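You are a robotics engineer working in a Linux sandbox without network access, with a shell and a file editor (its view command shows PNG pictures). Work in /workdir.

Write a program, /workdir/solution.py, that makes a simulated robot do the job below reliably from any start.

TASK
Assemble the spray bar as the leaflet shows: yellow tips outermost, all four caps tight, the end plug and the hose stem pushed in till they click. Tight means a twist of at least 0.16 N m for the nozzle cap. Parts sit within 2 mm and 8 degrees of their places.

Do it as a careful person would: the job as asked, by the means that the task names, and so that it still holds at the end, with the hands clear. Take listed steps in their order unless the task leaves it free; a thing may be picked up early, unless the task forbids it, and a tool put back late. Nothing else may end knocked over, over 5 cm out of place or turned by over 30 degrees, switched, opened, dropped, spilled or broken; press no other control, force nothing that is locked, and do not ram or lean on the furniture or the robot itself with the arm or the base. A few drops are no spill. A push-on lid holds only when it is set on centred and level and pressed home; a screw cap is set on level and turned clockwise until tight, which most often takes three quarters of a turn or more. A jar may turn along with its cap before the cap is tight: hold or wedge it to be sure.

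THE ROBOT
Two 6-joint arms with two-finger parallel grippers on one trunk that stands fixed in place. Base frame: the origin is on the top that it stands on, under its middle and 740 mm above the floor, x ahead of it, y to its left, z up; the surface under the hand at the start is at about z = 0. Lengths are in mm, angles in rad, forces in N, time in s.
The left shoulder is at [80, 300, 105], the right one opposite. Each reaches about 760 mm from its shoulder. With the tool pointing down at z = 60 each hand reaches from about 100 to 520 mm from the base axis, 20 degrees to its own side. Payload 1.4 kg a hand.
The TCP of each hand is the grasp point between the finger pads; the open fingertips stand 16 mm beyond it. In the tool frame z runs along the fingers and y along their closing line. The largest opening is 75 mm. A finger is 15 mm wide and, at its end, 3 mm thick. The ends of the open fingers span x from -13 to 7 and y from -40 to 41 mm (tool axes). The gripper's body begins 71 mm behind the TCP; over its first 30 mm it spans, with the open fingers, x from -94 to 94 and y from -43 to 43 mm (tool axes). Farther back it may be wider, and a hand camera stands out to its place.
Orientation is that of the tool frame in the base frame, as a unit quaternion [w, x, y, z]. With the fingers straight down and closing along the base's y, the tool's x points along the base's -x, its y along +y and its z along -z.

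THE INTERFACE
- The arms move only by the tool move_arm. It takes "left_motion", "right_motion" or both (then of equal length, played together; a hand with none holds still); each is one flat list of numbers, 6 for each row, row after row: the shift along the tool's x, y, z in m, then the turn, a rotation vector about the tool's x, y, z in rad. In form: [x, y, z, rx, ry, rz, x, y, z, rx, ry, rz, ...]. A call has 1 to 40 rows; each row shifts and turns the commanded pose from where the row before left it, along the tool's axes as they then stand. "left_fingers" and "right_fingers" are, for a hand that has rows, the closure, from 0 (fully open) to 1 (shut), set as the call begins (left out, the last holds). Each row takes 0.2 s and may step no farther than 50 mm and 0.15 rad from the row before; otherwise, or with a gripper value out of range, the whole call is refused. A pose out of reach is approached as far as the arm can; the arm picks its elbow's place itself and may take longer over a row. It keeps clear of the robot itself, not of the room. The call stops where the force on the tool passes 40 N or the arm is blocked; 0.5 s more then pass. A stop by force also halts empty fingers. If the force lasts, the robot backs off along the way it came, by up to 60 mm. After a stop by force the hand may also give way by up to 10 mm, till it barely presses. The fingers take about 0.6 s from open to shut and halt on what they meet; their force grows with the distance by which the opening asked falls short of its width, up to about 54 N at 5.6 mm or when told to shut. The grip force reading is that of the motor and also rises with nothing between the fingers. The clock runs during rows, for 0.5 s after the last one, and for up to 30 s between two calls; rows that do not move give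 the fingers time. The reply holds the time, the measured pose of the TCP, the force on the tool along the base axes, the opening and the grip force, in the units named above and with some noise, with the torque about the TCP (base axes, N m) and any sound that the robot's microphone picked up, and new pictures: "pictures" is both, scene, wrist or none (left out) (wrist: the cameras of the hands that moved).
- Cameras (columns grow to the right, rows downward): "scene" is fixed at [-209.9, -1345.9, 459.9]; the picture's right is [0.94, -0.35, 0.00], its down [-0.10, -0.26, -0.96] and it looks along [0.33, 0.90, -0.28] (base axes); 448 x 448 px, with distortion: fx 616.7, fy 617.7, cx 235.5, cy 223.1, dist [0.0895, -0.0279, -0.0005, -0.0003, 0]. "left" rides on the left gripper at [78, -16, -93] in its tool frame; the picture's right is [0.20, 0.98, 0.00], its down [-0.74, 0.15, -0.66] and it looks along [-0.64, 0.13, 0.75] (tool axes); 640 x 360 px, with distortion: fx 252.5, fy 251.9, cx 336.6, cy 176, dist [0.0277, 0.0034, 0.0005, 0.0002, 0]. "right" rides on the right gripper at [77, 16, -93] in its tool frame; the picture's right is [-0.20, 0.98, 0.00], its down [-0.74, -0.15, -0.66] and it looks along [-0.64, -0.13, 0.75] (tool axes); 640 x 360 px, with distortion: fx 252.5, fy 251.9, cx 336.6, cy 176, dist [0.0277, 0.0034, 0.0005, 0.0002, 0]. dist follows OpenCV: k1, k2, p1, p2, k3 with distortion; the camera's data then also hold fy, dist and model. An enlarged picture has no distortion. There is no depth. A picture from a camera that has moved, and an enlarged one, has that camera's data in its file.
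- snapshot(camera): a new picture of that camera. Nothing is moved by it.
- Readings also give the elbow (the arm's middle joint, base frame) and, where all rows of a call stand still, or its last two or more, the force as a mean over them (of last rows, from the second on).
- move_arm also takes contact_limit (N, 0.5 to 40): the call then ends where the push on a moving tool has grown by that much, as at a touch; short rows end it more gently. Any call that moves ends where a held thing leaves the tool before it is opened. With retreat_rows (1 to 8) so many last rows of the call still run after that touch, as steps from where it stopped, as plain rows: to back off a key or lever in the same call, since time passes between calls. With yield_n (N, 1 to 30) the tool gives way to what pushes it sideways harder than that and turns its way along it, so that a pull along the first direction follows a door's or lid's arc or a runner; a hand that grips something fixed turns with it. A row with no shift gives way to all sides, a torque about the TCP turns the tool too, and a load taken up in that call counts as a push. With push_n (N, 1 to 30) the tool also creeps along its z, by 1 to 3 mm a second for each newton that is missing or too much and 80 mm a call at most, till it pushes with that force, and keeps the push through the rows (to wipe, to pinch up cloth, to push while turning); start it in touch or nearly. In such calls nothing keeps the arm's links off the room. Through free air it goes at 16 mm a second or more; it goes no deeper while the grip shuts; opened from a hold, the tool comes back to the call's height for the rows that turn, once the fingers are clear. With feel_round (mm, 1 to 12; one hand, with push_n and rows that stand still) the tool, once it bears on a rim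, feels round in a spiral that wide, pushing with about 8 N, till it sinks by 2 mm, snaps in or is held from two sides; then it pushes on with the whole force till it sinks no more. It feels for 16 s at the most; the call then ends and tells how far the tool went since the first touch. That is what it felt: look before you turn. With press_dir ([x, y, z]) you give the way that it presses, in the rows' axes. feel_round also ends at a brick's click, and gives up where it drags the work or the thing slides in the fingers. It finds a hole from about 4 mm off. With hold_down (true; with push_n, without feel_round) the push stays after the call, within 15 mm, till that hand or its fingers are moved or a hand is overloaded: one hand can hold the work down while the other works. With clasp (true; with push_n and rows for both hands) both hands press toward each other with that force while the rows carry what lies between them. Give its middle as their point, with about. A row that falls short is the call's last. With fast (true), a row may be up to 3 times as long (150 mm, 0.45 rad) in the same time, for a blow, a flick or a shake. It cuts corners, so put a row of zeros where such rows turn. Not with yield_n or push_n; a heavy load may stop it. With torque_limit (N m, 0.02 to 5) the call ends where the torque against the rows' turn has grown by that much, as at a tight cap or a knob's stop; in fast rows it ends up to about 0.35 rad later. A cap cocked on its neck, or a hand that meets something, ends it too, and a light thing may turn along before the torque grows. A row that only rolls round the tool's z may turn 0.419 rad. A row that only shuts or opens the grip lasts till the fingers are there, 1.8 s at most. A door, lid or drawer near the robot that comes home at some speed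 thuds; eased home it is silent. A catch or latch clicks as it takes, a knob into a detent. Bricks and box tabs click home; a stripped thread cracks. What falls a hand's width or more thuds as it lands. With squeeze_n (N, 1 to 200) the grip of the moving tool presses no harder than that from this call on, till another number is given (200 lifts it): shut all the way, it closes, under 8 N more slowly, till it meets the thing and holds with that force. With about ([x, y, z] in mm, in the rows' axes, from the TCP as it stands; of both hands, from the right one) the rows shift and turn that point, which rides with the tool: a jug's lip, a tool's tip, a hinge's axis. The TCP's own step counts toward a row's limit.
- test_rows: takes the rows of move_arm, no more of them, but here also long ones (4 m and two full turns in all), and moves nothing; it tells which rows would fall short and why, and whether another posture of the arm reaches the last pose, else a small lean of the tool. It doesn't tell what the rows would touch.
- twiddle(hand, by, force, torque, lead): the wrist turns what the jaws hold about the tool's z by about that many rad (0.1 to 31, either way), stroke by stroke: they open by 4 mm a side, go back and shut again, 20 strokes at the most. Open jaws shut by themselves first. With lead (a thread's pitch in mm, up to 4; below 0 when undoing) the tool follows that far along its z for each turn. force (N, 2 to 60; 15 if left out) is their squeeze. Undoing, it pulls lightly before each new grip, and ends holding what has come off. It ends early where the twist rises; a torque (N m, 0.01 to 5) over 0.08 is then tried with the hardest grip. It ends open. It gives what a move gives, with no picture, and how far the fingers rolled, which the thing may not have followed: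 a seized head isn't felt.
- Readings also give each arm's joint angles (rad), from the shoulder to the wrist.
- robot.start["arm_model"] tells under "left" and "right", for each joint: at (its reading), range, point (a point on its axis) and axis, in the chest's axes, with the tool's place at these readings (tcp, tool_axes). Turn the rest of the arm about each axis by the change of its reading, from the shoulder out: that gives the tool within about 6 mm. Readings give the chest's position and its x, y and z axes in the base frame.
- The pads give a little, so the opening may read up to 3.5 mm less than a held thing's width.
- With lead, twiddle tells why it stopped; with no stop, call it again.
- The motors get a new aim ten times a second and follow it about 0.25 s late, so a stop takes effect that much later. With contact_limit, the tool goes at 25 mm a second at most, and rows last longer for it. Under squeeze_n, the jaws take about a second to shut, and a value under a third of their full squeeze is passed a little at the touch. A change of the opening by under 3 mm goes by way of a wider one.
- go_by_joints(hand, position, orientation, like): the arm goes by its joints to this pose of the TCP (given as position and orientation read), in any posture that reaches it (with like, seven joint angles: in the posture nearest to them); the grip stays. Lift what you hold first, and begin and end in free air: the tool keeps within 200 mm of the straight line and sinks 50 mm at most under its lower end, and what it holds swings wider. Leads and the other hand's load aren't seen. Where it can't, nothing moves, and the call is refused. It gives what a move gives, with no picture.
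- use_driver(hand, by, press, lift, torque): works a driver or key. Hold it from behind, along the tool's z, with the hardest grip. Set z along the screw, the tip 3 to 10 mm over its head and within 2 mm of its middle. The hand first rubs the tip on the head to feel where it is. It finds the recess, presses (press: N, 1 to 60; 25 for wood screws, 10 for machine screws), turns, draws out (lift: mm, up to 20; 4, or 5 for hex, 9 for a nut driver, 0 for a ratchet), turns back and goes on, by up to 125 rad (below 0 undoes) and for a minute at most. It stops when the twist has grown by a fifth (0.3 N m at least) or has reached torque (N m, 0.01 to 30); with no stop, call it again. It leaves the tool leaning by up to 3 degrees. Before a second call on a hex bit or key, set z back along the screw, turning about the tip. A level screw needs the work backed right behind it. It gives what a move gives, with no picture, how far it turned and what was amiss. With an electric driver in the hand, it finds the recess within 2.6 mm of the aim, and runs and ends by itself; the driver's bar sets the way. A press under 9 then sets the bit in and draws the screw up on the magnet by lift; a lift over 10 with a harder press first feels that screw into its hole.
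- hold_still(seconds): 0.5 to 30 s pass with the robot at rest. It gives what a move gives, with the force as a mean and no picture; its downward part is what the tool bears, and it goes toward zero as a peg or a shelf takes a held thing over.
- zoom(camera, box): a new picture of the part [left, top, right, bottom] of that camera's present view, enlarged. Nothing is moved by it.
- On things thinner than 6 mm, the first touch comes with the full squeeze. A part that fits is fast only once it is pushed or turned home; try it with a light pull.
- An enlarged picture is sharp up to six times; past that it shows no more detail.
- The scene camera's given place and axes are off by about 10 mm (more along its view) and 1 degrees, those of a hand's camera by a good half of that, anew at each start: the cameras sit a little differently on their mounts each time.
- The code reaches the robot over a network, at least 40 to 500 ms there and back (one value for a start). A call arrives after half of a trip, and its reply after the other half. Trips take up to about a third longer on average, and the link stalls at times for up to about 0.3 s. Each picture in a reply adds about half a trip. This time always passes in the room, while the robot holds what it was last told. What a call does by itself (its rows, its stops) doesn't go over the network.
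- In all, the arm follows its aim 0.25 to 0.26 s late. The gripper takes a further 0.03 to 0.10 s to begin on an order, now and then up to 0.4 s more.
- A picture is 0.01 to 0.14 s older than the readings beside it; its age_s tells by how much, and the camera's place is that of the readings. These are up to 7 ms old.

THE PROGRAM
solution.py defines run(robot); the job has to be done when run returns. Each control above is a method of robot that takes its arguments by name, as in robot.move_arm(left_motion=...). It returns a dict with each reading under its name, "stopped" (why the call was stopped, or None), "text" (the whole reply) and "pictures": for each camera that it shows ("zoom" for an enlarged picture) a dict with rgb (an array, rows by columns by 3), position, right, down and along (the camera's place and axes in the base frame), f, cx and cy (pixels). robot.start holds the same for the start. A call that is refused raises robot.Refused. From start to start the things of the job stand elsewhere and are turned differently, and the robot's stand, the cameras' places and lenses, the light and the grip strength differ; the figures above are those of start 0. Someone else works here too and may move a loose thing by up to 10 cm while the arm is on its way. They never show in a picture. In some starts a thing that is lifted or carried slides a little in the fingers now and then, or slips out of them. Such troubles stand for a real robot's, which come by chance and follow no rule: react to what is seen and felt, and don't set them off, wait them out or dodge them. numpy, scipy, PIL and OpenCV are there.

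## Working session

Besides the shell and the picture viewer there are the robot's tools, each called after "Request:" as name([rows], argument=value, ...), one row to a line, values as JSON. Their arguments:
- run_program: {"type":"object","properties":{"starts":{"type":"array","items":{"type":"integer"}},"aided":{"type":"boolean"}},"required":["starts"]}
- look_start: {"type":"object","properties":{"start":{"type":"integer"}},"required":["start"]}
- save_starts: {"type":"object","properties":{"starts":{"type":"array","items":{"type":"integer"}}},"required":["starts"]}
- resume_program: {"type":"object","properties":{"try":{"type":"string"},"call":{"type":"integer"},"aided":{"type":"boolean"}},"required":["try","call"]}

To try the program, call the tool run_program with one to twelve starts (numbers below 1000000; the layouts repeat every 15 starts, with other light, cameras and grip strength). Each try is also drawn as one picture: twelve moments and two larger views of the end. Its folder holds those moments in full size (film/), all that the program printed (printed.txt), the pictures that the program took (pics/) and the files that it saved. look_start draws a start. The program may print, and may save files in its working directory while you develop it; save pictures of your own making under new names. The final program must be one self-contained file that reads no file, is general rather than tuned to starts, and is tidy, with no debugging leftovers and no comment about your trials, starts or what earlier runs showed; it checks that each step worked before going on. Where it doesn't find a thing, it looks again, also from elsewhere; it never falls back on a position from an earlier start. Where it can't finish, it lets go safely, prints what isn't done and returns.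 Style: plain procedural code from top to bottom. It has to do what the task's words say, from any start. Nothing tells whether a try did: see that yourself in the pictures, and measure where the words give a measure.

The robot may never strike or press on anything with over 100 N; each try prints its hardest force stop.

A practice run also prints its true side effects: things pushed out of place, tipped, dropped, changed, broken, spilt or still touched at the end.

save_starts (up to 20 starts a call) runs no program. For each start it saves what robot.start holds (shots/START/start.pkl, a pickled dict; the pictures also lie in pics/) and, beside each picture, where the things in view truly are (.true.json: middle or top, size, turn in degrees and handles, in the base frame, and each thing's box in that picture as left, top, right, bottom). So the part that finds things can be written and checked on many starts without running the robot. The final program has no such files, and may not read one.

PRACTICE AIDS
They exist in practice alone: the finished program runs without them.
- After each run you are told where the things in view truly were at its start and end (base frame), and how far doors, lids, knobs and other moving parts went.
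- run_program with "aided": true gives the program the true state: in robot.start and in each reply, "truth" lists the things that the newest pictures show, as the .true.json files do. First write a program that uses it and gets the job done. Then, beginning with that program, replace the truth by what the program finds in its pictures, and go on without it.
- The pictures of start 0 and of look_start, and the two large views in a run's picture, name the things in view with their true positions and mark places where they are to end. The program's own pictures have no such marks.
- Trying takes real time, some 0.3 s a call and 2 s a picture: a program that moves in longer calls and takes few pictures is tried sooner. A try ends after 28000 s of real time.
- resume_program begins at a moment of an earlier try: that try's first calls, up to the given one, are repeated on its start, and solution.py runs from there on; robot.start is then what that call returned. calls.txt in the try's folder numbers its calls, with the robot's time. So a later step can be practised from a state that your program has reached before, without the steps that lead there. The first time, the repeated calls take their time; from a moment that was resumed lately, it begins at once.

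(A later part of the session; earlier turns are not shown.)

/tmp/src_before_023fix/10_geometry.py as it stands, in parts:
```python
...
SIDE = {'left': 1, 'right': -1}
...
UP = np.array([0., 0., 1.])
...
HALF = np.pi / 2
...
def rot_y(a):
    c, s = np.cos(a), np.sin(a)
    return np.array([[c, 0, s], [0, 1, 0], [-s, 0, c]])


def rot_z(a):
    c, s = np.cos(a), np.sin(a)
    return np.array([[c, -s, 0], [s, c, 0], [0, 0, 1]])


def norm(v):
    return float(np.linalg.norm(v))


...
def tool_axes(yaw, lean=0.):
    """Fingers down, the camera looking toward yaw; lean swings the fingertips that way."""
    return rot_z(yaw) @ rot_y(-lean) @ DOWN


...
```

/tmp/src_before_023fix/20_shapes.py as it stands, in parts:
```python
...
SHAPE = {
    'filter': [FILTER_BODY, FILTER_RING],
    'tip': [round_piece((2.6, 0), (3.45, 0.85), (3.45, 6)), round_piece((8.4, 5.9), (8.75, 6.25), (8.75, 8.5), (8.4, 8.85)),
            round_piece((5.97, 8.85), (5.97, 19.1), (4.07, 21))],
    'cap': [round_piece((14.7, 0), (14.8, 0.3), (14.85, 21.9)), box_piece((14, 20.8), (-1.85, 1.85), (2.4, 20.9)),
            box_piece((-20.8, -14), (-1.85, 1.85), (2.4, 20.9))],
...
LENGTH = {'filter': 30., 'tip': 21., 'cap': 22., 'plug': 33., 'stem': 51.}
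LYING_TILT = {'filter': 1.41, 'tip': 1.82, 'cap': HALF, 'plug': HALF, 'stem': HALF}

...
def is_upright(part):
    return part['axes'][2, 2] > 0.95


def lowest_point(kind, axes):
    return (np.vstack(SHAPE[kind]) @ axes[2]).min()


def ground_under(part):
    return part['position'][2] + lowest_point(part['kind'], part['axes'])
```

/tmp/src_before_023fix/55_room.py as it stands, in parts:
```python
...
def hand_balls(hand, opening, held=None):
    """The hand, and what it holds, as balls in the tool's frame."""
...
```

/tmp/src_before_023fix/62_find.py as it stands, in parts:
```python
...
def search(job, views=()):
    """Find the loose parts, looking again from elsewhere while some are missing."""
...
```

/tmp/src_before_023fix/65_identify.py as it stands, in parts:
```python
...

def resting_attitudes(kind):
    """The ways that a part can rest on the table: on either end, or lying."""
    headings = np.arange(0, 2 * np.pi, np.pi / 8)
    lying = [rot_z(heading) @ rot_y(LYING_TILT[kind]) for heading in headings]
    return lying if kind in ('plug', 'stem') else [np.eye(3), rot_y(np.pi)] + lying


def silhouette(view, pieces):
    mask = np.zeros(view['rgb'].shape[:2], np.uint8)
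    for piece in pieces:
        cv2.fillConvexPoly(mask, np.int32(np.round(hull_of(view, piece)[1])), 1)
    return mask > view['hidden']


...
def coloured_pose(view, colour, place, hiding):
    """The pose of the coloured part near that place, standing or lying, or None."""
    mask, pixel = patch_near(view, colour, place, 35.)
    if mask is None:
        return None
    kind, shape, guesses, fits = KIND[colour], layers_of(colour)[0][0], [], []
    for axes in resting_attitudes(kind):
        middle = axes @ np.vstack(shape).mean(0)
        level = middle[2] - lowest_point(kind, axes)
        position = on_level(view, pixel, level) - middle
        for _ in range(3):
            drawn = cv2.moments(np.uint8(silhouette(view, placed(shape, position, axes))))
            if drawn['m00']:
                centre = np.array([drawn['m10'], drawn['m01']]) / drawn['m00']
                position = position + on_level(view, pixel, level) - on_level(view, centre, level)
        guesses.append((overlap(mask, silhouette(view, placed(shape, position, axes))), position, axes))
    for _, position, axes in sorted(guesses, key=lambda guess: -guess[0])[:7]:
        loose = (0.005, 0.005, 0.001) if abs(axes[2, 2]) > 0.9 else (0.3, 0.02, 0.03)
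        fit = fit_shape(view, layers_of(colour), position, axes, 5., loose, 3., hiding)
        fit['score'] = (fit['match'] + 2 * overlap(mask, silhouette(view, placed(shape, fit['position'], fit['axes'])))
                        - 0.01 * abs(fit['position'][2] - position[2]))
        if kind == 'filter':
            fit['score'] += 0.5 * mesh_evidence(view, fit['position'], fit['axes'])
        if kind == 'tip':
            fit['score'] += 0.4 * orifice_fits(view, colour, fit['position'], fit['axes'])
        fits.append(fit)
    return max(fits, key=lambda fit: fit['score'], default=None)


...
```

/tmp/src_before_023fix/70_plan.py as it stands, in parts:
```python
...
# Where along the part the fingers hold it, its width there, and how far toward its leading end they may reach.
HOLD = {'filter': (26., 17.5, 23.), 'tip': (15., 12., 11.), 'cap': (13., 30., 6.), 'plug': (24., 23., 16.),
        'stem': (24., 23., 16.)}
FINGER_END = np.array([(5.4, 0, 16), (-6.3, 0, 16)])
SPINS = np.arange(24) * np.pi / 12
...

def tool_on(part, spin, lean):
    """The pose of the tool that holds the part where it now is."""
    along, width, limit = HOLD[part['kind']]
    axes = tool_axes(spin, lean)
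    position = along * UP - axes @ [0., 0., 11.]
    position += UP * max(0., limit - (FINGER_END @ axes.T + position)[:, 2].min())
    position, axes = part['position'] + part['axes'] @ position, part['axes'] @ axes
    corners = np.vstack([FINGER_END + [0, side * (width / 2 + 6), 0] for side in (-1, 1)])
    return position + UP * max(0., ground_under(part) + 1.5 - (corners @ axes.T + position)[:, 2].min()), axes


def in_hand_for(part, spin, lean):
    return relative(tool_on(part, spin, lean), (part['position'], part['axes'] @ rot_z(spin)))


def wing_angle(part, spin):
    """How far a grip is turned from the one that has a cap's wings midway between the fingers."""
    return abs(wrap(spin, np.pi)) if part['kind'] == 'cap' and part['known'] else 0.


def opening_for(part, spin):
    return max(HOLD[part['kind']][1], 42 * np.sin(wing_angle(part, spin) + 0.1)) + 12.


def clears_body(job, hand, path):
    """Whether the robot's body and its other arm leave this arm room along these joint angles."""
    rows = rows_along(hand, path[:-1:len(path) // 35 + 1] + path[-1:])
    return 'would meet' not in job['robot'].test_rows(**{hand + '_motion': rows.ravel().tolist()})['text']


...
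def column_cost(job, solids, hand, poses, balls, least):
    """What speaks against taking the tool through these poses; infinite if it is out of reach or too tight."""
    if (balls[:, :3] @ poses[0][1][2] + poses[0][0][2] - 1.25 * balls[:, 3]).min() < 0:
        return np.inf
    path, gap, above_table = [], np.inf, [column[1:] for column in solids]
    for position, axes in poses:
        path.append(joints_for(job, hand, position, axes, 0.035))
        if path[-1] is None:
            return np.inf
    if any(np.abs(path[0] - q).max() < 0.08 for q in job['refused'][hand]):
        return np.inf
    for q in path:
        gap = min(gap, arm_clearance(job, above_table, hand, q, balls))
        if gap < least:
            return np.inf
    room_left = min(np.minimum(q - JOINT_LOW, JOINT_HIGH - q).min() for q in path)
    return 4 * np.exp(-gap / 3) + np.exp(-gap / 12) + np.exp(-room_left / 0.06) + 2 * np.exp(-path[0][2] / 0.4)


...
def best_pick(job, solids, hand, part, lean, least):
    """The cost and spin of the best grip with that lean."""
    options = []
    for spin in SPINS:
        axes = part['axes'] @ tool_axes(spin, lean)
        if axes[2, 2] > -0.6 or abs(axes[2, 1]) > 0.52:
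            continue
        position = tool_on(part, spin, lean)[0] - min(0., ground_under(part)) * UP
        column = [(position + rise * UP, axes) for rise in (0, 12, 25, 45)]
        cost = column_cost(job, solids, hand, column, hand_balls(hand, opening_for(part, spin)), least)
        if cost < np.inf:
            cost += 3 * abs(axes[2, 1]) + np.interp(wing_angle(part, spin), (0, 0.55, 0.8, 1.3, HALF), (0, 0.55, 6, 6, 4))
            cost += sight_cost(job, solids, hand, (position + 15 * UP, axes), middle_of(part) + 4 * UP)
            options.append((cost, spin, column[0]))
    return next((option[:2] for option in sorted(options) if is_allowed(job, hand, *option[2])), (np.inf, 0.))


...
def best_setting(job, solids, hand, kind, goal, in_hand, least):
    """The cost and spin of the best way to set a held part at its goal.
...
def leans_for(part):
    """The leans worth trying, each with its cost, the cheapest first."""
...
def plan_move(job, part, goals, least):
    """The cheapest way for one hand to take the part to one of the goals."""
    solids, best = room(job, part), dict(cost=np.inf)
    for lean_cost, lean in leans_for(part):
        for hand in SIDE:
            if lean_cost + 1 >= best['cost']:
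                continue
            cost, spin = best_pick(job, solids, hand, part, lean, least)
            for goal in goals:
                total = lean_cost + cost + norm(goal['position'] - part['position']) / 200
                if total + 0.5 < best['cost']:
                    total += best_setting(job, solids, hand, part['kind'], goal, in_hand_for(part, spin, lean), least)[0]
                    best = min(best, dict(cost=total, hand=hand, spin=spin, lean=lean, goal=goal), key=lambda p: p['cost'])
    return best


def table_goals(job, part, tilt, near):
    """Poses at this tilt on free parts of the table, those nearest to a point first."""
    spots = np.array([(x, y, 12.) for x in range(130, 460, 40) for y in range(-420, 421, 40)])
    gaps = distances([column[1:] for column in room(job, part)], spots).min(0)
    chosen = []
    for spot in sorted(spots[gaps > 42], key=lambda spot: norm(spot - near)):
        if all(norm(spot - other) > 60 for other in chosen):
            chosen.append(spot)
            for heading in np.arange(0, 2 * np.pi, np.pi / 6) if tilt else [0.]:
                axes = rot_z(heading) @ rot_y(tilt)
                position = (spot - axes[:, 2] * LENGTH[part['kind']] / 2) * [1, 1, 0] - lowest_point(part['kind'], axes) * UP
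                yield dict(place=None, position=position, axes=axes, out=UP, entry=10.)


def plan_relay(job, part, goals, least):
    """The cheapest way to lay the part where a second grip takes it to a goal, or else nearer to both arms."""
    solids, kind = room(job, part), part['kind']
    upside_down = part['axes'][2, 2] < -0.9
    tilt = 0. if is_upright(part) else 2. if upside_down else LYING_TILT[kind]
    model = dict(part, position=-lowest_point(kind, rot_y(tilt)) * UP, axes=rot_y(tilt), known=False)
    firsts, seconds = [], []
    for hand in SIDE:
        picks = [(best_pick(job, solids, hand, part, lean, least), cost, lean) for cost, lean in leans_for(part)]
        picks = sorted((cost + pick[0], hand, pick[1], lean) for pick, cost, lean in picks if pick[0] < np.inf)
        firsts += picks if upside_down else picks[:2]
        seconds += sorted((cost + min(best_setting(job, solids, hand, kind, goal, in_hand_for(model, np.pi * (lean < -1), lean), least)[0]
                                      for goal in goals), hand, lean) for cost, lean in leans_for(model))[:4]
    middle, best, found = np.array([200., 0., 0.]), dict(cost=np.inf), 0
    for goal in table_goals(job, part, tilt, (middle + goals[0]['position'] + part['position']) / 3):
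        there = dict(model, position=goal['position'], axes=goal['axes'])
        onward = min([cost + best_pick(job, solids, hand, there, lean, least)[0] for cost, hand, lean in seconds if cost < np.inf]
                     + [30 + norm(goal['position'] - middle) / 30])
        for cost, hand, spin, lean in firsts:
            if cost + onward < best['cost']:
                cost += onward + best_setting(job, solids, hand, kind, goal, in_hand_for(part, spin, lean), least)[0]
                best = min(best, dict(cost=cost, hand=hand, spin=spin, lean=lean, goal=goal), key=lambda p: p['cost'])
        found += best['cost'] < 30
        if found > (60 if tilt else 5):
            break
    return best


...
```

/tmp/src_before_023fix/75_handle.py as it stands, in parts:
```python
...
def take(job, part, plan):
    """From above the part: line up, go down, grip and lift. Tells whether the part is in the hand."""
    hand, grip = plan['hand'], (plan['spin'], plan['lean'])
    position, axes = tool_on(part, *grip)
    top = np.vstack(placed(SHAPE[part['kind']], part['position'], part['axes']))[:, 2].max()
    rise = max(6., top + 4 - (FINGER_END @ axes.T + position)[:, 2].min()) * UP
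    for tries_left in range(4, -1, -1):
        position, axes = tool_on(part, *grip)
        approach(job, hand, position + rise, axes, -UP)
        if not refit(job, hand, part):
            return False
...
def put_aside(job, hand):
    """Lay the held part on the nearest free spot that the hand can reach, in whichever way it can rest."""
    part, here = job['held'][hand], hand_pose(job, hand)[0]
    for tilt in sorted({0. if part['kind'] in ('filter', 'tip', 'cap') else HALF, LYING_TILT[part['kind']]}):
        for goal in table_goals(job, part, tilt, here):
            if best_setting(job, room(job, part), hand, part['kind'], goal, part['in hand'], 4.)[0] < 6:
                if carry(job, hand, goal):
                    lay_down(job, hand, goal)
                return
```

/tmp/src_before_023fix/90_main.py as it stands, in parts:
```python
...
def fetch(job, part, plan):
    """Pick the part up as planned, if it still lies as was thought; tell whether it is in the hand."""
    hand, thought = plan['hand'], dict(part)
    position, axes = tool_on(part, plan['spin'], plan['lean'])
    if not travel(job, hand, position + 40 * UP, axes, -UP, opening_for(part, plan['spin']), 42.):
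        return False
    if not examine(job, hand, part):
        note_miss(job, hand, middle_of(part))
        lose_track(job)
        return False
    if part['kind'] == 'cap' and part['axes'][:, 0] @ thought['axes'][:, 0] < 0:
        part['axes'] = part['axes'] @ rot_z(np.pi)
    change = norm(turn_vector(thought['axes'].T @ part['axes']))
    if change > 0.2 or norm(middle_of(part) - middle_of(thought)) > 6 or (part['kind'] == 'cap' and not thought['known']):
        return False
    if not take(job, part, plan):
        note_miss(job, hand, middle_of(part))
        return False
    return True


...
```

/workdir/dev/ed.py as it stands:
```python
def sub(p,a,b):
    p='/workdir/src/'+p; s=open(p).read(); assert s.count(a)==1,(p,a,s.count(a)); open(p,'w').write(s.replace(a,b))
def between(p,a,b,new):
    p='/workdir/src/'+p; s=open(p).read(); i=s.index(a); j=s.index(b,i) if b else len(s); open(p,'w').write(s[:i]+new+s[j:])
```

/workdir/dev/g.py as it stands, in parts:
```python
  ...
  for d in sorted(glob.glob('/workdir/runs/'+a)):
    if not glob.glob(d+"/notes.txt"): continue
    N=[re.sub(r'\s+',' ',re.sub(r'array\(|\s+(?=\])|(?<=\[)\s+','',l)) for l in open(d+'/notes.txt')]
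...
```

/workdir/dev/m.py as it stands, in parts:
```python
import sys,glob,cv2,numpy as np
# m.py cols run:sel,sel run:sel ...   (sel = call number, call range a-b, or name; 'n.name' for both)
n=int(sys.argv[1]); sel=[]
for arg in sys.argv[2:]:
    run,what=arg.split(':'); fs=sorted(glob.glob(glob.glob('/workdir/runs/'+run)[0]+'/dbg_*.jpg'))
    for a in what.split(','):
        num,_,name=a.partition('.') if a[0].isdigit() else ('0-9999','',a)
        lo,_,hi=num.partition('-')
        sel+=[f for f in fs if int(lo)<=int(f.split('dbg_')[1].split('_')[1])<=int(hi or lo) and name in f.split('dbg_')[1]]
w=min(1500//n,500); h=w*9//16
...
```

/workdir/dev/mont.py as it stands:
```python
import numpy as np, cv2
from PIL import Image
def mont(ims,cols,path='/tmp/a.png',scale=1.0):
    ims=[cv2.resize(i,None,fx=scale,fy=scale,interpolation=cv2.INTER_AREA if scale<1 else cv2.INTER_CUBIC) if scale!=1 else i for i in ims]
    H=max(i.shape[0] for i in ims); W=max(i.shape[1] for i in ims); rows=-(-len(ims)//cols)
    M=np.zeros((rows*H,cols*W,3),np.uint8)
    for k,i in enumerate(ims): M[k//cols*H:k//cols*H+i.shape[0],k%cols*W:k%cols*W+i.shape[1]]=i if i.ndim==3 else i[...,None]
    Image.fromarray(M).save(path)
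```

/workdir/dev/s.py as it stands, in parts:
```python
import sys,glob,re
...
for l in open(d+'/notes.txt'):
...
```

```bash
cd /workdir && cat > /tmp/p.py <<'EOF'
exec(open('dev/ed.py').read())
sub('20_shapes.py',"LYING_TILT = {'filter': 1.41, 'tip': 1.82, 'cap': HALF, 'plug': HALF, 'stem': HALF}",
"RESTING_TILTS = {'filter': (0., 1.41, np.pi), 'tip': (0., 0.8, 1.82, np.pi), 'cap': (0.,), 'plug': (HALF,), 'stem': (HALF,)}")
between('20_shapes.py','def lowest_point','def ground_under','''def attitudes_at(tilt, count):
    """The axes of a part that rests at this tilt: for so many headings, unless it stands on end."""
    headings = np.arange(count if np.sin(tilt) > 0.1 else 1) * 2 * np.pi / count
    return [rot_z(heading) @ rot_y(tilt) for heading in headings]


def lowest_point(kind, axes):
    return (np.vstack(SHAPE[kind]) @ axes[2]).min()


''')
between('65_identify.py','def resting_attitudes','def silhouette','')
sub('65_identify.py',"    for axes in resting_attitudes(kind):","    for axes in [axes for tilt in RESTING_TILTS[kind] for axes in attitudes_at(tilt, 16)]:")
between('70_plan.py',"HOLD = {","FINGER_END =","""HOLD = {'filter': (26., 17.5, 23.), 'tip': (15., 12., 11.), 'flange': (7.4, 17.5, -9.), 'cap': (13., 30., 6.),
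        'plug': (24., 23., 16.), 'stem': (24., 23., 16.)}
""")
between('70_plan.py',"def tool_on","def in_hand_for",'''def hold_of(part, lean):
    """Fingers that lean so far as to catch a tip's flange hold it there; such a grip only serves to move it."""
    return 'flange' if part['kind'] == 'tip' and not -0.75 < lean < 1.6 else part['kind']


def tool_on(part, spin, lean, floor=1.5):
    """The pose of the tool that holds the part where it now is, the fingertips at least floor mm over the table."""
    along, width, limit = HOLD[hold_of(part, lean)]
    axes = tool_axes(spin, lean)
    position = along * UP - axes @ [0., 0., 11.]
    position += UP * max(0., limit - (FINGER_END @ axes.T + position)[:, 2].min())
    position, axes = part['position'] + part['axes'] @ position, part['axes'] @ axes
    corners = np.vstack([FINGER_END + [0, side * (width / 2 + 6), 0] for side in (-1, 1)])
    return position + UP * max(0., ground_under(part) + floor - (corners @ axes.T + position)[:, 2].min()), axes


''')
between('70_plan.py',"def opening_for","def clears_body",'''def opening_for(part, spin, lean):
    return max(HOLD[hold_of(part, lean)][1], 42 * np.sin(wing_angle(part, spin) + 0.1)) + 12.


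def grip_cost(part, spin, lean):
    """What speaks against a grip in itself: a cap's wings in the way, or a hold with the very fingertips."""
    position, axes = in_hand_for(part, spin, lean)
    depth = 16 - (position + HOLD[hold_of(part, lean)][0] * axes[:, 2])[2]
    wings = np.interp(wing_angle(part, spin), (0, 0.55, 0.8, 1.3, HALF), (0, 0.55, 6, 6, 4))
    return wings + 0.6 * max(0., 4 - depth) ** 2 * (not is_upright(part))


''')
sub('70_plan.py',"""    if (balls[:, :3] @ poses[0][1][2] + poses[0][0][2] - 1.25 * balls[:, 3]).min() < 0:""",
"""    if (balls[:, :3] @ poses[0][1][2] + poses[0][0][2] - 1.36 * balls[:, 3]).min() < -3:""")
sub('70_plan.py',"hand_balls(hand, opening_for(part, spin)), least)","hand_balls(hand, opening_for(part, spin, lean)), least)")
sub('70_plan.py',"            cost += 3 * abs(axes[2, 1]) + np.interp(wing_angle(part, spin), (0, 0.55, 0.8, 1.3, HALF), (0, 0.55, 6, 6, 4))\n",
"            cost += 3 * abs(axes[2, 1]) + grip_cost(part, spin, lean)\n")
sub('70_plan.py',"            if lean_cost + 1 >= best['cost']:","            if lean_cost + 1 >= best['cost'] or hold_of(part, lean) == 'flange':")
sub('70_plan.py',"""            for heading in np.arange(0, 2 * np.pi, np.pi / 6) if tilt else [0.]:
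                axes = rot_z(heading) @ rot_y(tilt)
""","""            for axes in attitudes_at(tilt, 12):
""")
between('70_plan.py',"    upside_down = part['axes'][2, 2] < -0.9","    middle, best, found =",'''    rests = min(RESTING_TILTS[kind], key=lambda tilt: abs(np.cos(tilt) - part['axes'][2, 2]))
    tilt = min(rests, 2.)
    model = dict(part, position=-lowest_point(kind, rot_y(tilt)) * UP, axes=rot_y(tilt), known=False)
    firsts, seconds = [], []
    for hand in SIDE:
        picks = [(best_pick(job, solids, hand, part, lean, least), cost, lean) for cost, lean in leans_for(part)]
        picks = sorted((cost + pick[0], hand, pick[1], lean) for pick, cost, lean in picks if pick[0] < np.inf)
        firsts += picks if rests > tilt else picks[:2]
        grips = [(cost, lean, in_hand_for(dict(model, axes=np.eye(3)), 0., lean))
                 for cost, lean in leans_for(model) if hold_of(part, lean) != 'flange']
        seconds += sorted((cost + min(best_setting(job, solids, hand, kind, goal, in_hand, least)[0] for goal in goals), hand, lean)
                          for cost, lean, in_hand in grips)[:4]
''')
sub('75_handle.py',"    hand, grip = plan['hand'], (plan['spin'], plan['lean'])","    hand, grip = plan['hand'], (plan['spin'], plan['lean'], -0.5)")
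sub('75_handle.py',"    for tilt in sorted({0. if part['kind'] in ('filter', 'tip', 'cap') else HALF, LYING_TILT[part['kind']]}):","    for tilt in RESTING_TILTS[part['kind']]:")
sub('90_main.py',"opening_for(part, plan['spin'])","opening_for(part, plan['spin'], plan['lean'])")
EOF
python /tmp/p.py && cat > /tmp/t.py <<'EOF'
exec(open('/workdir/dev/lib.py').read())
for kind,tilt in (('tip',1.82),('tip',0.8),('filter',1.41),('plug',HALF),('tip',np.pi)):
    R=rot_y(tilt); part=dict(kind=kind,position=-lowest_point(kind,R)*UP,axes=R,known=True)
    print(kind,tilt)
    for c,lean in leans_for(part):
        out=[]
        for spin in SPINS:
            ax=part['axes']@tool_axes(spin,lean)
            if ax[2,2]>-0.6 or abs(ax[2,1])>0.3: continue
            out.append('%.2f:%.1f'%(spin,grip_cost(part,spin,lean)))
        print('  ',round(c,2),round(lean,2),hold_of(part,lean),out[:6])
EOF
python /tmp/t.py
```

```text
tip 1.82
   0.0 -1.67 flange ['2.88:0.6', '3.14:0.0', '3.40:0.6']
   0.0 1.97 flange ['0.00:0.0', '0.26:0.5', '6.02:0.5']
   0.4 -1.47 flange ['2.88:1.4', '3.14:0.0', '3.40:1.4']
   0.4 2.17 flange ['0.00:0.0', '0.26:1.4', '6.02:1.4']
   0.5 -1.92 flange ['2.88:0.3', '3.14:0.0', '3.40:0.3']
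   0.5 1.72 flange ['0.00:0.0', '0.26:0.4', '6.02:0.4']
   0.8 -1.27 flange ['2.88:1.8', '3.14:0.0', '3.40:1.8']
   0.8 2.37 flange ['0.00:0.0', '0.26:1.8', '6.02:1.8']
   0.9 -2.12 flange ['2.88:1.6', '3.14:0.0', '3.40:1.6']
   0.9 1.52 tip ['0.00:0.3', '0.26:6.3', '6.02:6.3']
   1.1 -1.12 flange ['2.88:1.5', '3.14:0.0', '3.40:1.5']
   1.1 2.52 flange ['0.00:0.0', '0.26:1.6', '6.02:1.6']
   1.2 -2.27 flange ['2.88:2.4', '3.14:0.0', '3.40:2.4']
   1.2 1.37 tip ['0.00:1.6', '0.26:9.6', '6.02:9.6']
   1.3 -1.02 flange ['2.88:1.2', '3.14:0.0', '3.40:1.2']
   1.3 2.62 flange ['0.00:0.0', '0.26:1.2', '6.02:1.2']
   1.46 -2.4 flange ['2.88:2.7', '3.14:0.0', '3.40:2.7']
   1.46 1.24 tip ['0.00:3.3', '0.26:12.1', '6.02:12.1']
tip 0.8
   0.0 -0.65 tip ['2.88:2.4', '3.14:2.4', '3.40:2.4']
   0.0 0.95 tip ['0.00:0.5', '0.26:0.5', '6.02:0.5']
   0.4 -0.45 tip ['2.88:2.2', '3.14:2.2', '3.40:2.2']
   0.4 1.15 tip ['0.00:0.0', '0.26:0.0', '6.02:0.0']
   0.5 -0.9 flange ['2.88:1.7', '3.14:0.0', '3.40:1.7']
   0.5 0.7 tip ['0.00:1.4', '0.26:1.4', '6.02:1.4']
   0.8 -0.25 tip ['2.88:1.1', '3.14:1.1', '3.40:1.1']
   0.8 1.35 tip ['0.00:0.0', '0.26:0.0', '6.02:0.0']
   0.9 -1.1 flange ['2.88:3.8', '3.14:0.0', '3.40:3.8']
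   0.9 0.5 tip ['0.00:1.6', '0.26:1.6', '6.02:1.6']
   1.1 -0.1 tip ['0.00:0.2', '0.26:0.2', '2.88:0.2', '3.14:0.2', '3.40:0.2', '6.02:0.2']
   1.1 1.5 tip ['0.00:0.0', '0.26:0.0', '6.02:0.0']
   1.2 -1.25 flange ['2.88:4.7', '3.14:0.1', '3.40:4.7']
   1.2 0.35 tip ['0.00:1.2', '0.26:1.2', '6.02:1.2']
   1.3 0.0 tip ['0.00:0.0', '0.26:0.0', '2.88:0.0', '3.14:0.0', '3.40:0.0', '6.02:0.0']
   1.3 1.6 tip ['0.00:0.0', '0.26:0.0', '6.02:0.0']
   1.46 -1.38 flange ['2.88:4.8', '3.14:0.3', '3.40:4.8']
   1.46 0.22 tip ['0.00:0.6', '0.26:0.6', '6.02:0.6']
filter 1.41
   0.0 -1.26 filter ['2.88:0.9', '3.14:0.1', '3.40:0.9']
   0.0 1.56 filter ['0.00:0.0', '0.26:0.0', '6.02:0.0']
   0.4 -1.06 filter ['2.88:4.8', '3.14:1.2', '3.40:4.8']
   0.4 1.76 filter ['0.00:0.0', '0.26:0.3', '6.02:0.3']
   0.5 -1.51 filter ['2.88:0.0', '3.14:0.0', '3.40:0.0']
   0.5 1.31 filter ['0.00:0.0', '0.26:0.3', '6.02:0.3']
   0.8 -0.86 filter ['2.88:9.6', '3.14:3.1', '3.40:9.6']
   0.8 1.96 filter ['0.00:0.0', '0.26:1.1', '6.02:1.1']
   0.9 -1.71 filter ['2.88:0.2', '3.14:0.0', '3.40:0.2']
   0.9 1.11 filter ['0.00:0.4', '0.26:3.6', '6.02:3.6']
   1.1 -0.71 filter ['2.88:11.8', '3.14:4.4', '3.40:11.8']
   1.1 2.11 filter ['0.00:0.0', '0.26:1.0', '6.02:1.0']
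   1.2 -1.86 filter ['2.88:0.6', '3.14:0.0', '3.40:0.6']
   1.2 0.96 filter ['0.00:1.3', '0.26:7.3', '6.02:7.3']
   1.3 -0.61 filter ['2.88:12.1', '3.14:4.9', '3.40:12.1']
   1.3 2.21 filter ['0.00:0.0', '0.26:0.7', '6.02:0.7']
   1.46 -1.99 filter ['2.88:1.1', '3.14:0.0', '3.40:1.1']
   1.46 0.83 filter ['0.00:2.3', '0.26:10.3', '6.02:10.3']
plug 1.5707963267948966
   0.0 -1.42 plug ['2.88:0.2', '3.14:0.0', '3.40:0.2']
   0.0 1.72 plug ['0.00:0.0', '0.26:0.2', '6.02:0.2']
   0.4 -1.22 plug ['2.88:0.9', '3.14:0.0', '3.40:0.9']
   0.4 1.92 plug ['0.00:0.0', '0.26:0.9', '6.02:0.9']
   0.5 -1.67 plug ['2.88:0.1', '3.14:0.0', '3.40:0.1']
   0.5 1.47 plug ['0.00:0.0', '0.26:0.1', '6.02:0.1']
   0.8 -1.02 plug ['2.88:1.2', '3.14:0.0', '3.40:1.2']
   0.8 2.12 plug ['0.00:0.0', '0.26:1.2', '6.02:1.2']
   0.9 -1.87 plug ['2.88:1.1', '3.14:0.0', '3.40:1.1']
   0.9 1.27 plug ['0.00:0.0', '0.26:1.1', '6.02:1.1']
   1.1 -0.87 plug ['2.88:1.1', '3.14:0.0', '3.40:1.1']
   1.1 2.27 plug ['0.00:0.0', '0.26:1.1', '6.02:1.1']
   1.2 -2.02 plug ['2.88:1.7', '3.14:0.0', '3.40:1.7']
   1.2 1.12 plug ['0.00:0.0', '0.26:1.7', '6.02:1.7']
   1.3 -0.77 plug ['2.88:0.8', '3.14:0.0', '3.40:0.8']
   1.3 2.37 plug ['0.00:0.0', '0.26:0.8', '6.02:0.8']
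   1.46 -2.15 plug ['2.88:2.0', '3.14:0.0', '3.40:2.0']
   1.46 0.99 plug ['0.00:0.0', '0.26:2.0', '6.02:2.0']
tip 3.141592653589793
   0.0 -2.99 flange ['0.00:0.0', '0.26:0.0', '0.52:0.0', '0.79:0.0', '1.05:0.0', '1.31:0.0']
   0.0 -2.99 flange ['0.00:0.0', '0.26:0.0', '0.52:0.0', '0.79:0.0', '1.05:0.0', '1.31:0.0']
   0.4 -2.79 flange ['0.00:0.0', '0.26:0.0', '0.52:0.0', '0.79:0.0', '1.05:0.0', '1.31:0.0']
   0.4 -2.79 flange ['0.00:0.0', '0.26:0.0', '0.52:0.0', '0.79:0.0', '1.05:0.0', '1.31:0.0']
   0.5 3.04 flange ['0.00:0.0', '0.26:0.0', '0.52:0.0', '0.79:0.0', '1.05:0.0', '1.31:0.0']
   0.5 3.04 flange ['0.00:0.0', '0.26:0.0', '0.52:0.0', '0.79:0.0', '1.05:0.0', '1.31:0.0']
   0.8 -2.59 flange ['0.00:0.0', '0.26:0.0', '0.52:0.0', '0.79:0.0', '1.05:0.0', '1.31:0.0']
   0.8 -2.59 flange ['0.00:0.0', '0.26:0.0', '0.52:0.0', '0.79:0.0', '1.05:0.0', '1.31:0.0']
   0.9 2.84 flange ['0.00:0.0', '0.26:0.0', '0.52:0.0', '0.79:0.0', '1.05:0.0', '1.31:0.0']
   0.9 2.84 flange ['0.00:0.0', '0.26:0.0', '0.52:0.0', '0.79:0.0', '1.05:0.0', '1.31:0.0']
   1.1 -2.44 flange ['0.00:0.0', '0.26:0.0', '0.52:0.0', '0.79:0.0', '1.05:0.0', '1.31:0.0']
   1.1 -2.44 flange ['0.00:0.0', '0.26:0.0', '0.52:0.0', '0.79:0.0', '1.05:0.0', '1.31:0.0']
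   1.2 2.69 flange ['0.00:0.0', '0.26:0.0', '0.52:0.0', '0.79:0.0', '1.05:0.0', '1.31:0.0']
   1.2 2.69 flange ['0.00:0.0', '0.26:0.0', '0.52:0.0', '0.79:0.0', '1.05:0.0', '1.31:0.0']
   1.3 -2.34 flange ['0.00:0.0', '0.26:0.0', '0.52:0.0', '0.79:0.0', '1.05:0.0', '1.31:0.0']
   1.3 -2.34 flange ['0.00:0.0', '0.26:0.0', '0.52:0.0', '0.79:0.0', '1.05:0.0', '1.31:0.0']
   1.46 2.56 flange ['0.00:0.0', '0.26:0.0', '0.52:0.0', '0.79:0.0', '1.05:0.0', '1.31:0.0']
   1.46 2.56 flange ['0.00:0.0', '0.26:0.0', '0.52:0.0', '0.79:0.0', '1.05:0.0', '1.31:0.0']
```

```bash
cd /workdir && cat > /tmp/t.py <<'EOF'
exec(open('/workdir/dev/lib.py').read())
import re
for d in sorted(glob.glob('/workdir/runs/02[13]_*')):
    N=open(d+'/notes.txt').read().split('\n'); plan=None; rows=[]
    for l in N:
        if 'PLAN' in l: plan=re.sub(r'\s+',' ',l); first=True; seq=[]
        m=re.match(r'(\d+) +goal \[(.*?)\] (\S+) (\S+)',l)
        if m:
            if first: rows.append((plan,seq)); first=False
            seq.append((int(m.group(1)),np.array(m.group(2).split(),float),float(m.group(3)),int(m.group(4))))
    for plan,seq in rows:
        if min(s[2] for s in seq)<0.75:
            m=re.search(r"PLAN (\w+).*'(\w+)', ([-\d.]+), ([-\d.]+), (\S+),",plan)
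            print(d[-11:],m.groups(),' '.join('%d:%.2f(%.1f)'%(s[0],s[2],norm(s[1]-seq[-1][1])) for s in seq))
EOF
python /tmp/t.py
```

```text
021_start15 ('yellow', 'right', '0.0', '1.24', '0') 169:0.72(1.5) 171:1.00(0.8) 173:1.00(0.6) 176:1.00(0.3) 178:1.00(0.8) 180:1.00(0.0)
021_start22 ('yellow', 'left', '0.0', '0.15', '3') 179:0.38(0.2) 181:0.42(0.0)
021_start26 ('yellow', 'left', '0.79', '-0.2', '3') 146:0.70(3.5) 148:0.65(3.5) 150:0.69(4.0) 152:0.80(0.0)
023_start21 ('red', 'left', '3.14', '-1.28', '2') 294:0.87(0.5) 296:0.81(1.4) 298:0.57(4.6) 300:0.77(0.5) 302:1.00(4.0) 304:0.83(0.0)
023_start21 ('red', 'left', '0.0', '1.24', '2') 328:0.65(0.9) 330:0.81(0.2) 332:0.84(0.0)
023_start30 ('blue', 'right', '0.0', '1.72', "'blue'") 513:1.00(0.3) 515:0.00(0.3) 517:1.00(0.2) 519:1.00(0.0)
023_start31 ('orange', 'left', '3.14', '-1.42', "'orange'") 435:0.72(0.0) 437:0.00(0.0) 439:0.00(0.0) 441:0.00(0.0) 443:0.00(0.0) 444:0.00(0.0)
023_start31 ('orange', 'right', '0.0', '1.74', "'orange'") 468:1.00(0.3) 470:0.00(0.3) 472:1.00(0.1) 474:1.00(0.0)
023_start32 ('blue', 'right', '0.0', '0.98', "'blue'") 521:0.62(0.8) 523:0.62(0.4) 525:0.61(0.4) 527:0.61(0.0)
023_start33 ('orange', 'left', '0.0', '0.99', "'orange'") 512:0.62(0.4) 514:0.71(0.5) 516:0.79(0.3) 518:0.74(0.0)
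023_start33 ('blue', 'right', '0.0', '0.99', "'blue'") 540:0.64(0.1) 542:0.62(0.3) 544:0.62(0.5) 546:0.61(0.0)
023_start34 ('orange', 'left', '0.0', '0.99', "'orange'") 509:0.62(0.4) 511:0.73(0.0)
023_start38 ('green', 'left', '0.0', '0.96', '1') 176:0.44(0.8) 178:0.46(0.0)
023_start38 ('green', 'left', '0.0', '1.11', '1') 198:0.55(6.2) 200:0.63(3.4) 202:0.64(1.9) 204:0.63(2.1) 206:0.45(1.2) 208:0.55(0.0)
023_start38 ('green', 'right', '0.0', '1.11', '1') 264:0.89(6.7) 266:0.79(0.4) 268:0.81(0.7) 270:0.74(0.0)
023_start39 ('black', 'left', '0.0', '0.15', '3') 393:0.81(4.1) 395:0.73(2.9) 397:0.78(1.2) 399:0.81(0.0)
023_start39 ('blue', 'right', '0.0', '0.99', "'blue'") 598:0.62(0.5) 600:0.65(0.0)
```

```bash
cd /workdir && python dev/m.py 4 021_start22:179-181.goal 021_start26:146-152.goal 023_start30:513-517.goal 023_start31:435-444 023_start32:521-523.goal 023_start39:393-395.goal; sed -n '/^42[0-9] PLAN/,/^475 /p' runs/023_start31/notes.txt | cut -c1-170 | head -50
```

```text
30
423 PLAN orange [384.3 -20.5  13.3] [0. 1. 0.] (2.4, 'left', 3.14, -1.42, 'orange', array([ 339. , -102.9,   40. ])) 0.9
426  examined (array([384.4, -20.1,  13.9]), array([0., 1., 0.]), 1.0) [('d plug', [388, -5, 10], 90)]
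428   pick miss [ 0.2 -0.  -4.8]
430   at grip [-1.  -0.1 -0.5]
431   gripped 21.7 27.5 [-0.5  0.  10.6]
435   held [-0.1  0.  -0. ] [-0.1  1.3  0.7] 0.91 51
435   goal [ 339.9 -131.9   25.2] 0.72 28
435   aside [-1.4 -0.  19.9] gap 46.6 askew 1.6
437   held [-0.1  0.2  0.1] [-0.4  0.3 -0.1] 0.94 30
437   goal [ 339.9 -131.9   25.2] 0.0 0
437   aside [-3.6 -0.   7. ] gap 24.1 askew 2.8
439   held [ 0.3 -0.1 -0.3] [ 0.1 -0.3  0.1] 0.97 33
439   goal [ 339.9 -131.9   25.2] 0.0 0
439   aside [-6.5 -0.   7.3] gap 24.1 askew 4.3
441   held [-0.  0.  0.] [-0.1 -0.1  0.2] 1.0 33
441   goal [ 339.9 -131.9   25.2] 0.0 0
441   aside [-7.5 -0.   6.5] gap 22.7 askew 3.5
443   held [-0.2 -0.1  0.1] [0.4 0.5 0.3] 1.0 35
443   goal [ 339.9 -131.9   25.2] 0.0 0
443   aside [-8.9 -0.   7.7] gap 21.7 askew 3.2
444   held [ 0.1 -0.  -0.1] [-0.  -0.1 -0. ] 1.0 35
444   goal [ 339.9 -131.9   25.2] 0.0 0
444   aside [-8.9 -0.   7.8] gap 21.8 askew 3.3
444 MISS
448   held [ 5.4 -0.9 12.6] [  2.3 -33.6  -5. ] 0.97 58
452 laid down [361.6 -79.2  16.4] [0.9 0.5 0. ]
452 PLAN orange [361.6 -79.2  16.4] [0.9 0.5 0. ] (3.3, 'right', 0.52, 1.71, 'orange', array([ 339. , -102.9,   40. ])) 1.1
456  examined (array([366.2, -79.6,   8.7]), array([ 0.8,  0.5, -0. ]), 1.0) [('d plug', [381, -75, 10], 90)]
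456 PLAN orange [366.2 -79.6   8.7] [ 0.8  0.5 -0. ] (3.3, 'right', 0.0, 1.74, 'orange', array([ 339. , -102.9,   40. ])) 1.3
459  examined (array([365.9, -79.3,   8.4]), array([ 0.8,  0.5, -0. ]), 1.0) [('d plug', [381, -75, 10], 90)]
461   pick miss [ 0.2 -0.4  0.8]
463   at grip [ 0.1 -1.3 -0.3]
464   gripped 21.8 27.5 [-0.8 -0.   8.7]
468   held [-1.7  0.2  0.6] [0.2 0.  1.5] 0.96 45
468   goal [ 339.7 -103.2   38.3] 1.0 35
468   aside [-1.7 -0.   2.6] gap 20.7 askew 0.6
470   held [-0.2  0.1  0.1] [ 0.2  0.1 -0.2] 0.97 24
470   goal [ 339.7 -103.2   38.3] 0.0 0
470   aside [ 1.   0.  -0.2] gap 4.8 askew 0.4
472   held [-0.1 -0.   0.2] [ 0.  -0.1  0.1] 0.94 28
472   goal [ 339.8 -103.1   38.5] 1.0 7
472   aside [-1.1 -0.   0.2] gap 5.3 askew 0.4
474   held [ 0.   0.1 -0.1] [0.1 0.1 0.1] 0.97 26
474   goal [ 339.7 -103.    38.5] 1.0 7
474   aside [ 0.4  0.  -0.5] gap 5.0 askew 0.4
476    >> ['heard: snap']
476   press 7 [340.2 -83.4  47.7] [0.2, 6.4, -2.5]
477   press 1 [340.1 -83.5  47.5] [1.0, 5.6, -0.5]
480   seated True [ 0.1 -0.4  0.3] [('d plug', [340, -90, 40], 90)]
480 PLAN blue [ 283.7 -570.2   11.5] [1. 0. 0.] False 0.0
```

View /tmp/m.png

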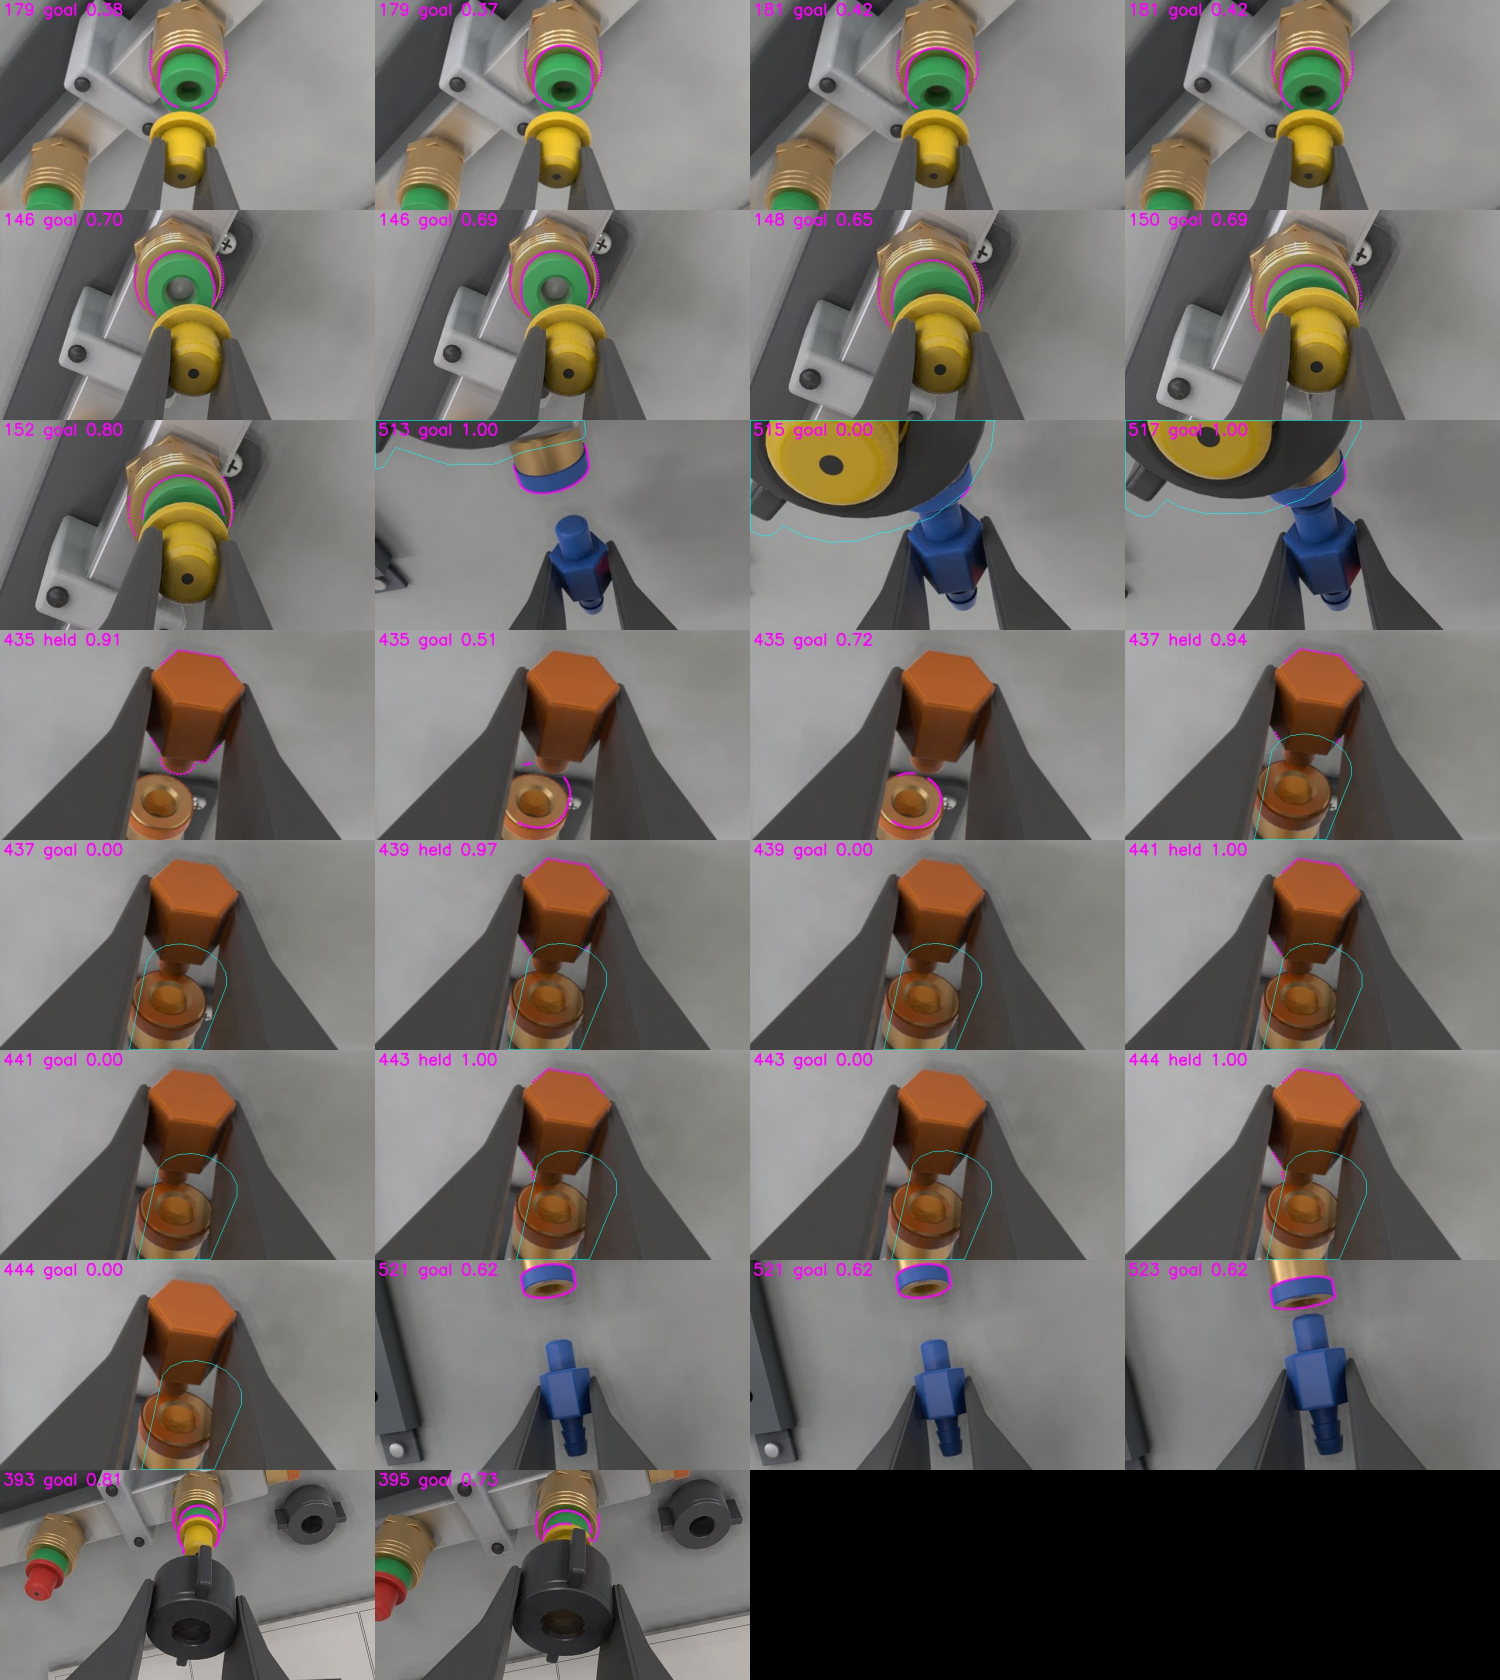

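```bash
cd /workdir && cat > /tmp/t.py <<'EOF'
import re,glob,numpy as np,collections
np.set_printoptions(precision=1,suppress=True,linewidth=170)
D=[]; T=collections.defaultdict(list)
for d in sorted(glob.glob('/workdir/runs/01[5-9]_*')+glob.glob('/workdir/runs/02[13]_*')):
    if not glob.glob(d+'/notes.txt'): continue
    N=open(d+'/notes.txt').read().split('\n'); rows=[]; cur=None
    for l in N:
        if 'PLAN' in l:
            m=re.search(r"PLAN (\w+).*'(left|right)', ([-\d.]+), ([-\d.]+), (\S+), array\(\[(.*?)\]",l); cur=m and dict(m=m,seq=[],bad=False); rows.append(cur)
        m=re.match(r'(\d+) +goal \[(.*?)\] (\S+) (\S+)',l)
        if m and cur: cur['seq'].append((int(m.group(1)),np.array(m.group(2).split(),float),float(m.group(3)),int(m.group(4))))
        if cur and re.search('MISS|NOT SEATED',l) and cur['seq']: cur['bad']=True
    for r in rows:
        if r and r['seq']:
            m=r['m']; p=np.array(m.group(6).split(','),float); lean=float(m.group(4))
            if not r['bad']: D.append((np.linalg.norm(r['seq'][-1][1]-p),np.linalg.norm(r['seq'][0][1]-p),d[-11:],m.group(1),lean))
            col={'red':'tip','yellow':'tip'}.get(m.group(1),m.group(1))
            T[col,round(lean*2.5)/2.5].append((len(r['seq']),r['bad']))
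print(np.percentile([d[0] for d in D],[50,90,99,100]),np.percentile([d[1] for d in D],[50,90,99,100]),len(D))
print(sorted(D)[-6:])
for k in sorted(T): print(k,len(T[k]),'looks %.1f'%np.mean([t[0] for t in T[k]]),'bad',sum(t[1] for t in T[k]))
EOF
python /tmp/t.py; cp runs/021_start22/dbg_*_179_goal.jpg /tmp/ 2>/dev/null; ls runs/021_start22/dbg_*_179_*; python dev/s.py 021_start22 160 260
```

```text
[ 2.1  3.7  5.7 10. ] [2.1 3.3 5.8 9.6] 587
[(np.float64(6.210475022089712), np.float64(2.229349680960799), '023_start35', 'black', 0.15), (np.float64(6.528399497579801), np.float64(5.748912940721928), '017_start14', 'orange', -1.23), (np.float64(8.162107570964741), np.float64(9.379765455489817), '021_start23', 'yellow', 1.24), (np.float64(9.220629045786408), np.float64(8.811923740024065), '019_start23', 'green', 0.96), (np.float64(9.31074647920349), np.float64(9.58384056628657), '021_start23', 'green', 0.96), (np.float64(9.950879358127102), np.float64(9.209234495874236), '/017_start8', 'green', 0.96)]
('black', 0.0) 132 looks 2.7 bad 0
('black', 0.4) 25 looks 2.7 bad 1
('black', 0.8) 6 looks 2.5 bad 0
('blue', -1.6) 18 looks 4.6 bad 2
('blue', -1.2) 4 looks 2.2 bad 0
('blue', 0.8) 8 looks 3.4 bad 2
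('blue', 1.6) 10 looks 3.9 bad 1
('green', -1.2) 3 looks 5.0 bad 1
('green', -0.8) 2 looks 2.0 bad 2
('green', 0.0) 144 looks 2.7 bad 0
('green', 0.4) 24 looks 3.1 bad 0
('green', 0.8) 11 looks 4.1 bad 1
('green', 1.2) 4 looks 4.2 bad 1
('orange', -1.6) 24 looks 4.3 bad 2
('orange', -1.2) 8 looks 4.1 bad 0
('orange', 0.8) 2 looks 3.0 bad 0
('orange', 1.2) 2 looks 5.0 bad 1
('orange', 1.6) 4 looks 3.0 bad 0
('tip', -1.2) 4 looks 4.8 bad 3
('tip', 0.0) 154 looks 2.7 bad 8
('tip', 0.4) 13 looks 2.9 bad 0
('tip', 0.8) 4 looks 2.8 bad 0
('tip', 1.2) 6 looks 3.8 bad 0
runs/021_start22/dbg_049_179_held.jpg
runs/021_start22/dbg_050_179_goal.jpg
runs/021_start22/dbg_051_179_goal.jpg

167 yellow [54 -151 5.6] [-0. 0. 1.] (3.2,'left',0.0,0.15,3,[331,57,78]) 23 |ex 0.99 |gripped |MISS |laid
189 yellow [411 60 -0.4] [-0. 0. 1.] (2.1,'left',0.26,0.15,3,[331,57,78]) 2.9 |ex 1.0
192 yellow [411 60 -0.] [0. 0. 1.] (2.1,'left',5.76,0.15,3,[331,57,78]) 2.7 |ex 1.0 |gripped
216 red [239 106 0.] [0. 0. 1.] (5.2,'right',0.0,0.15,2,[331,-20,78]) 2.1 |ex 1.0 |gripped
241 red [284 -122 0.] [0. 0. 1.] (3.0,'right',5.76,0.45,1,[331,-98,78]) 2.8 |ex 0.99 |gripped
```

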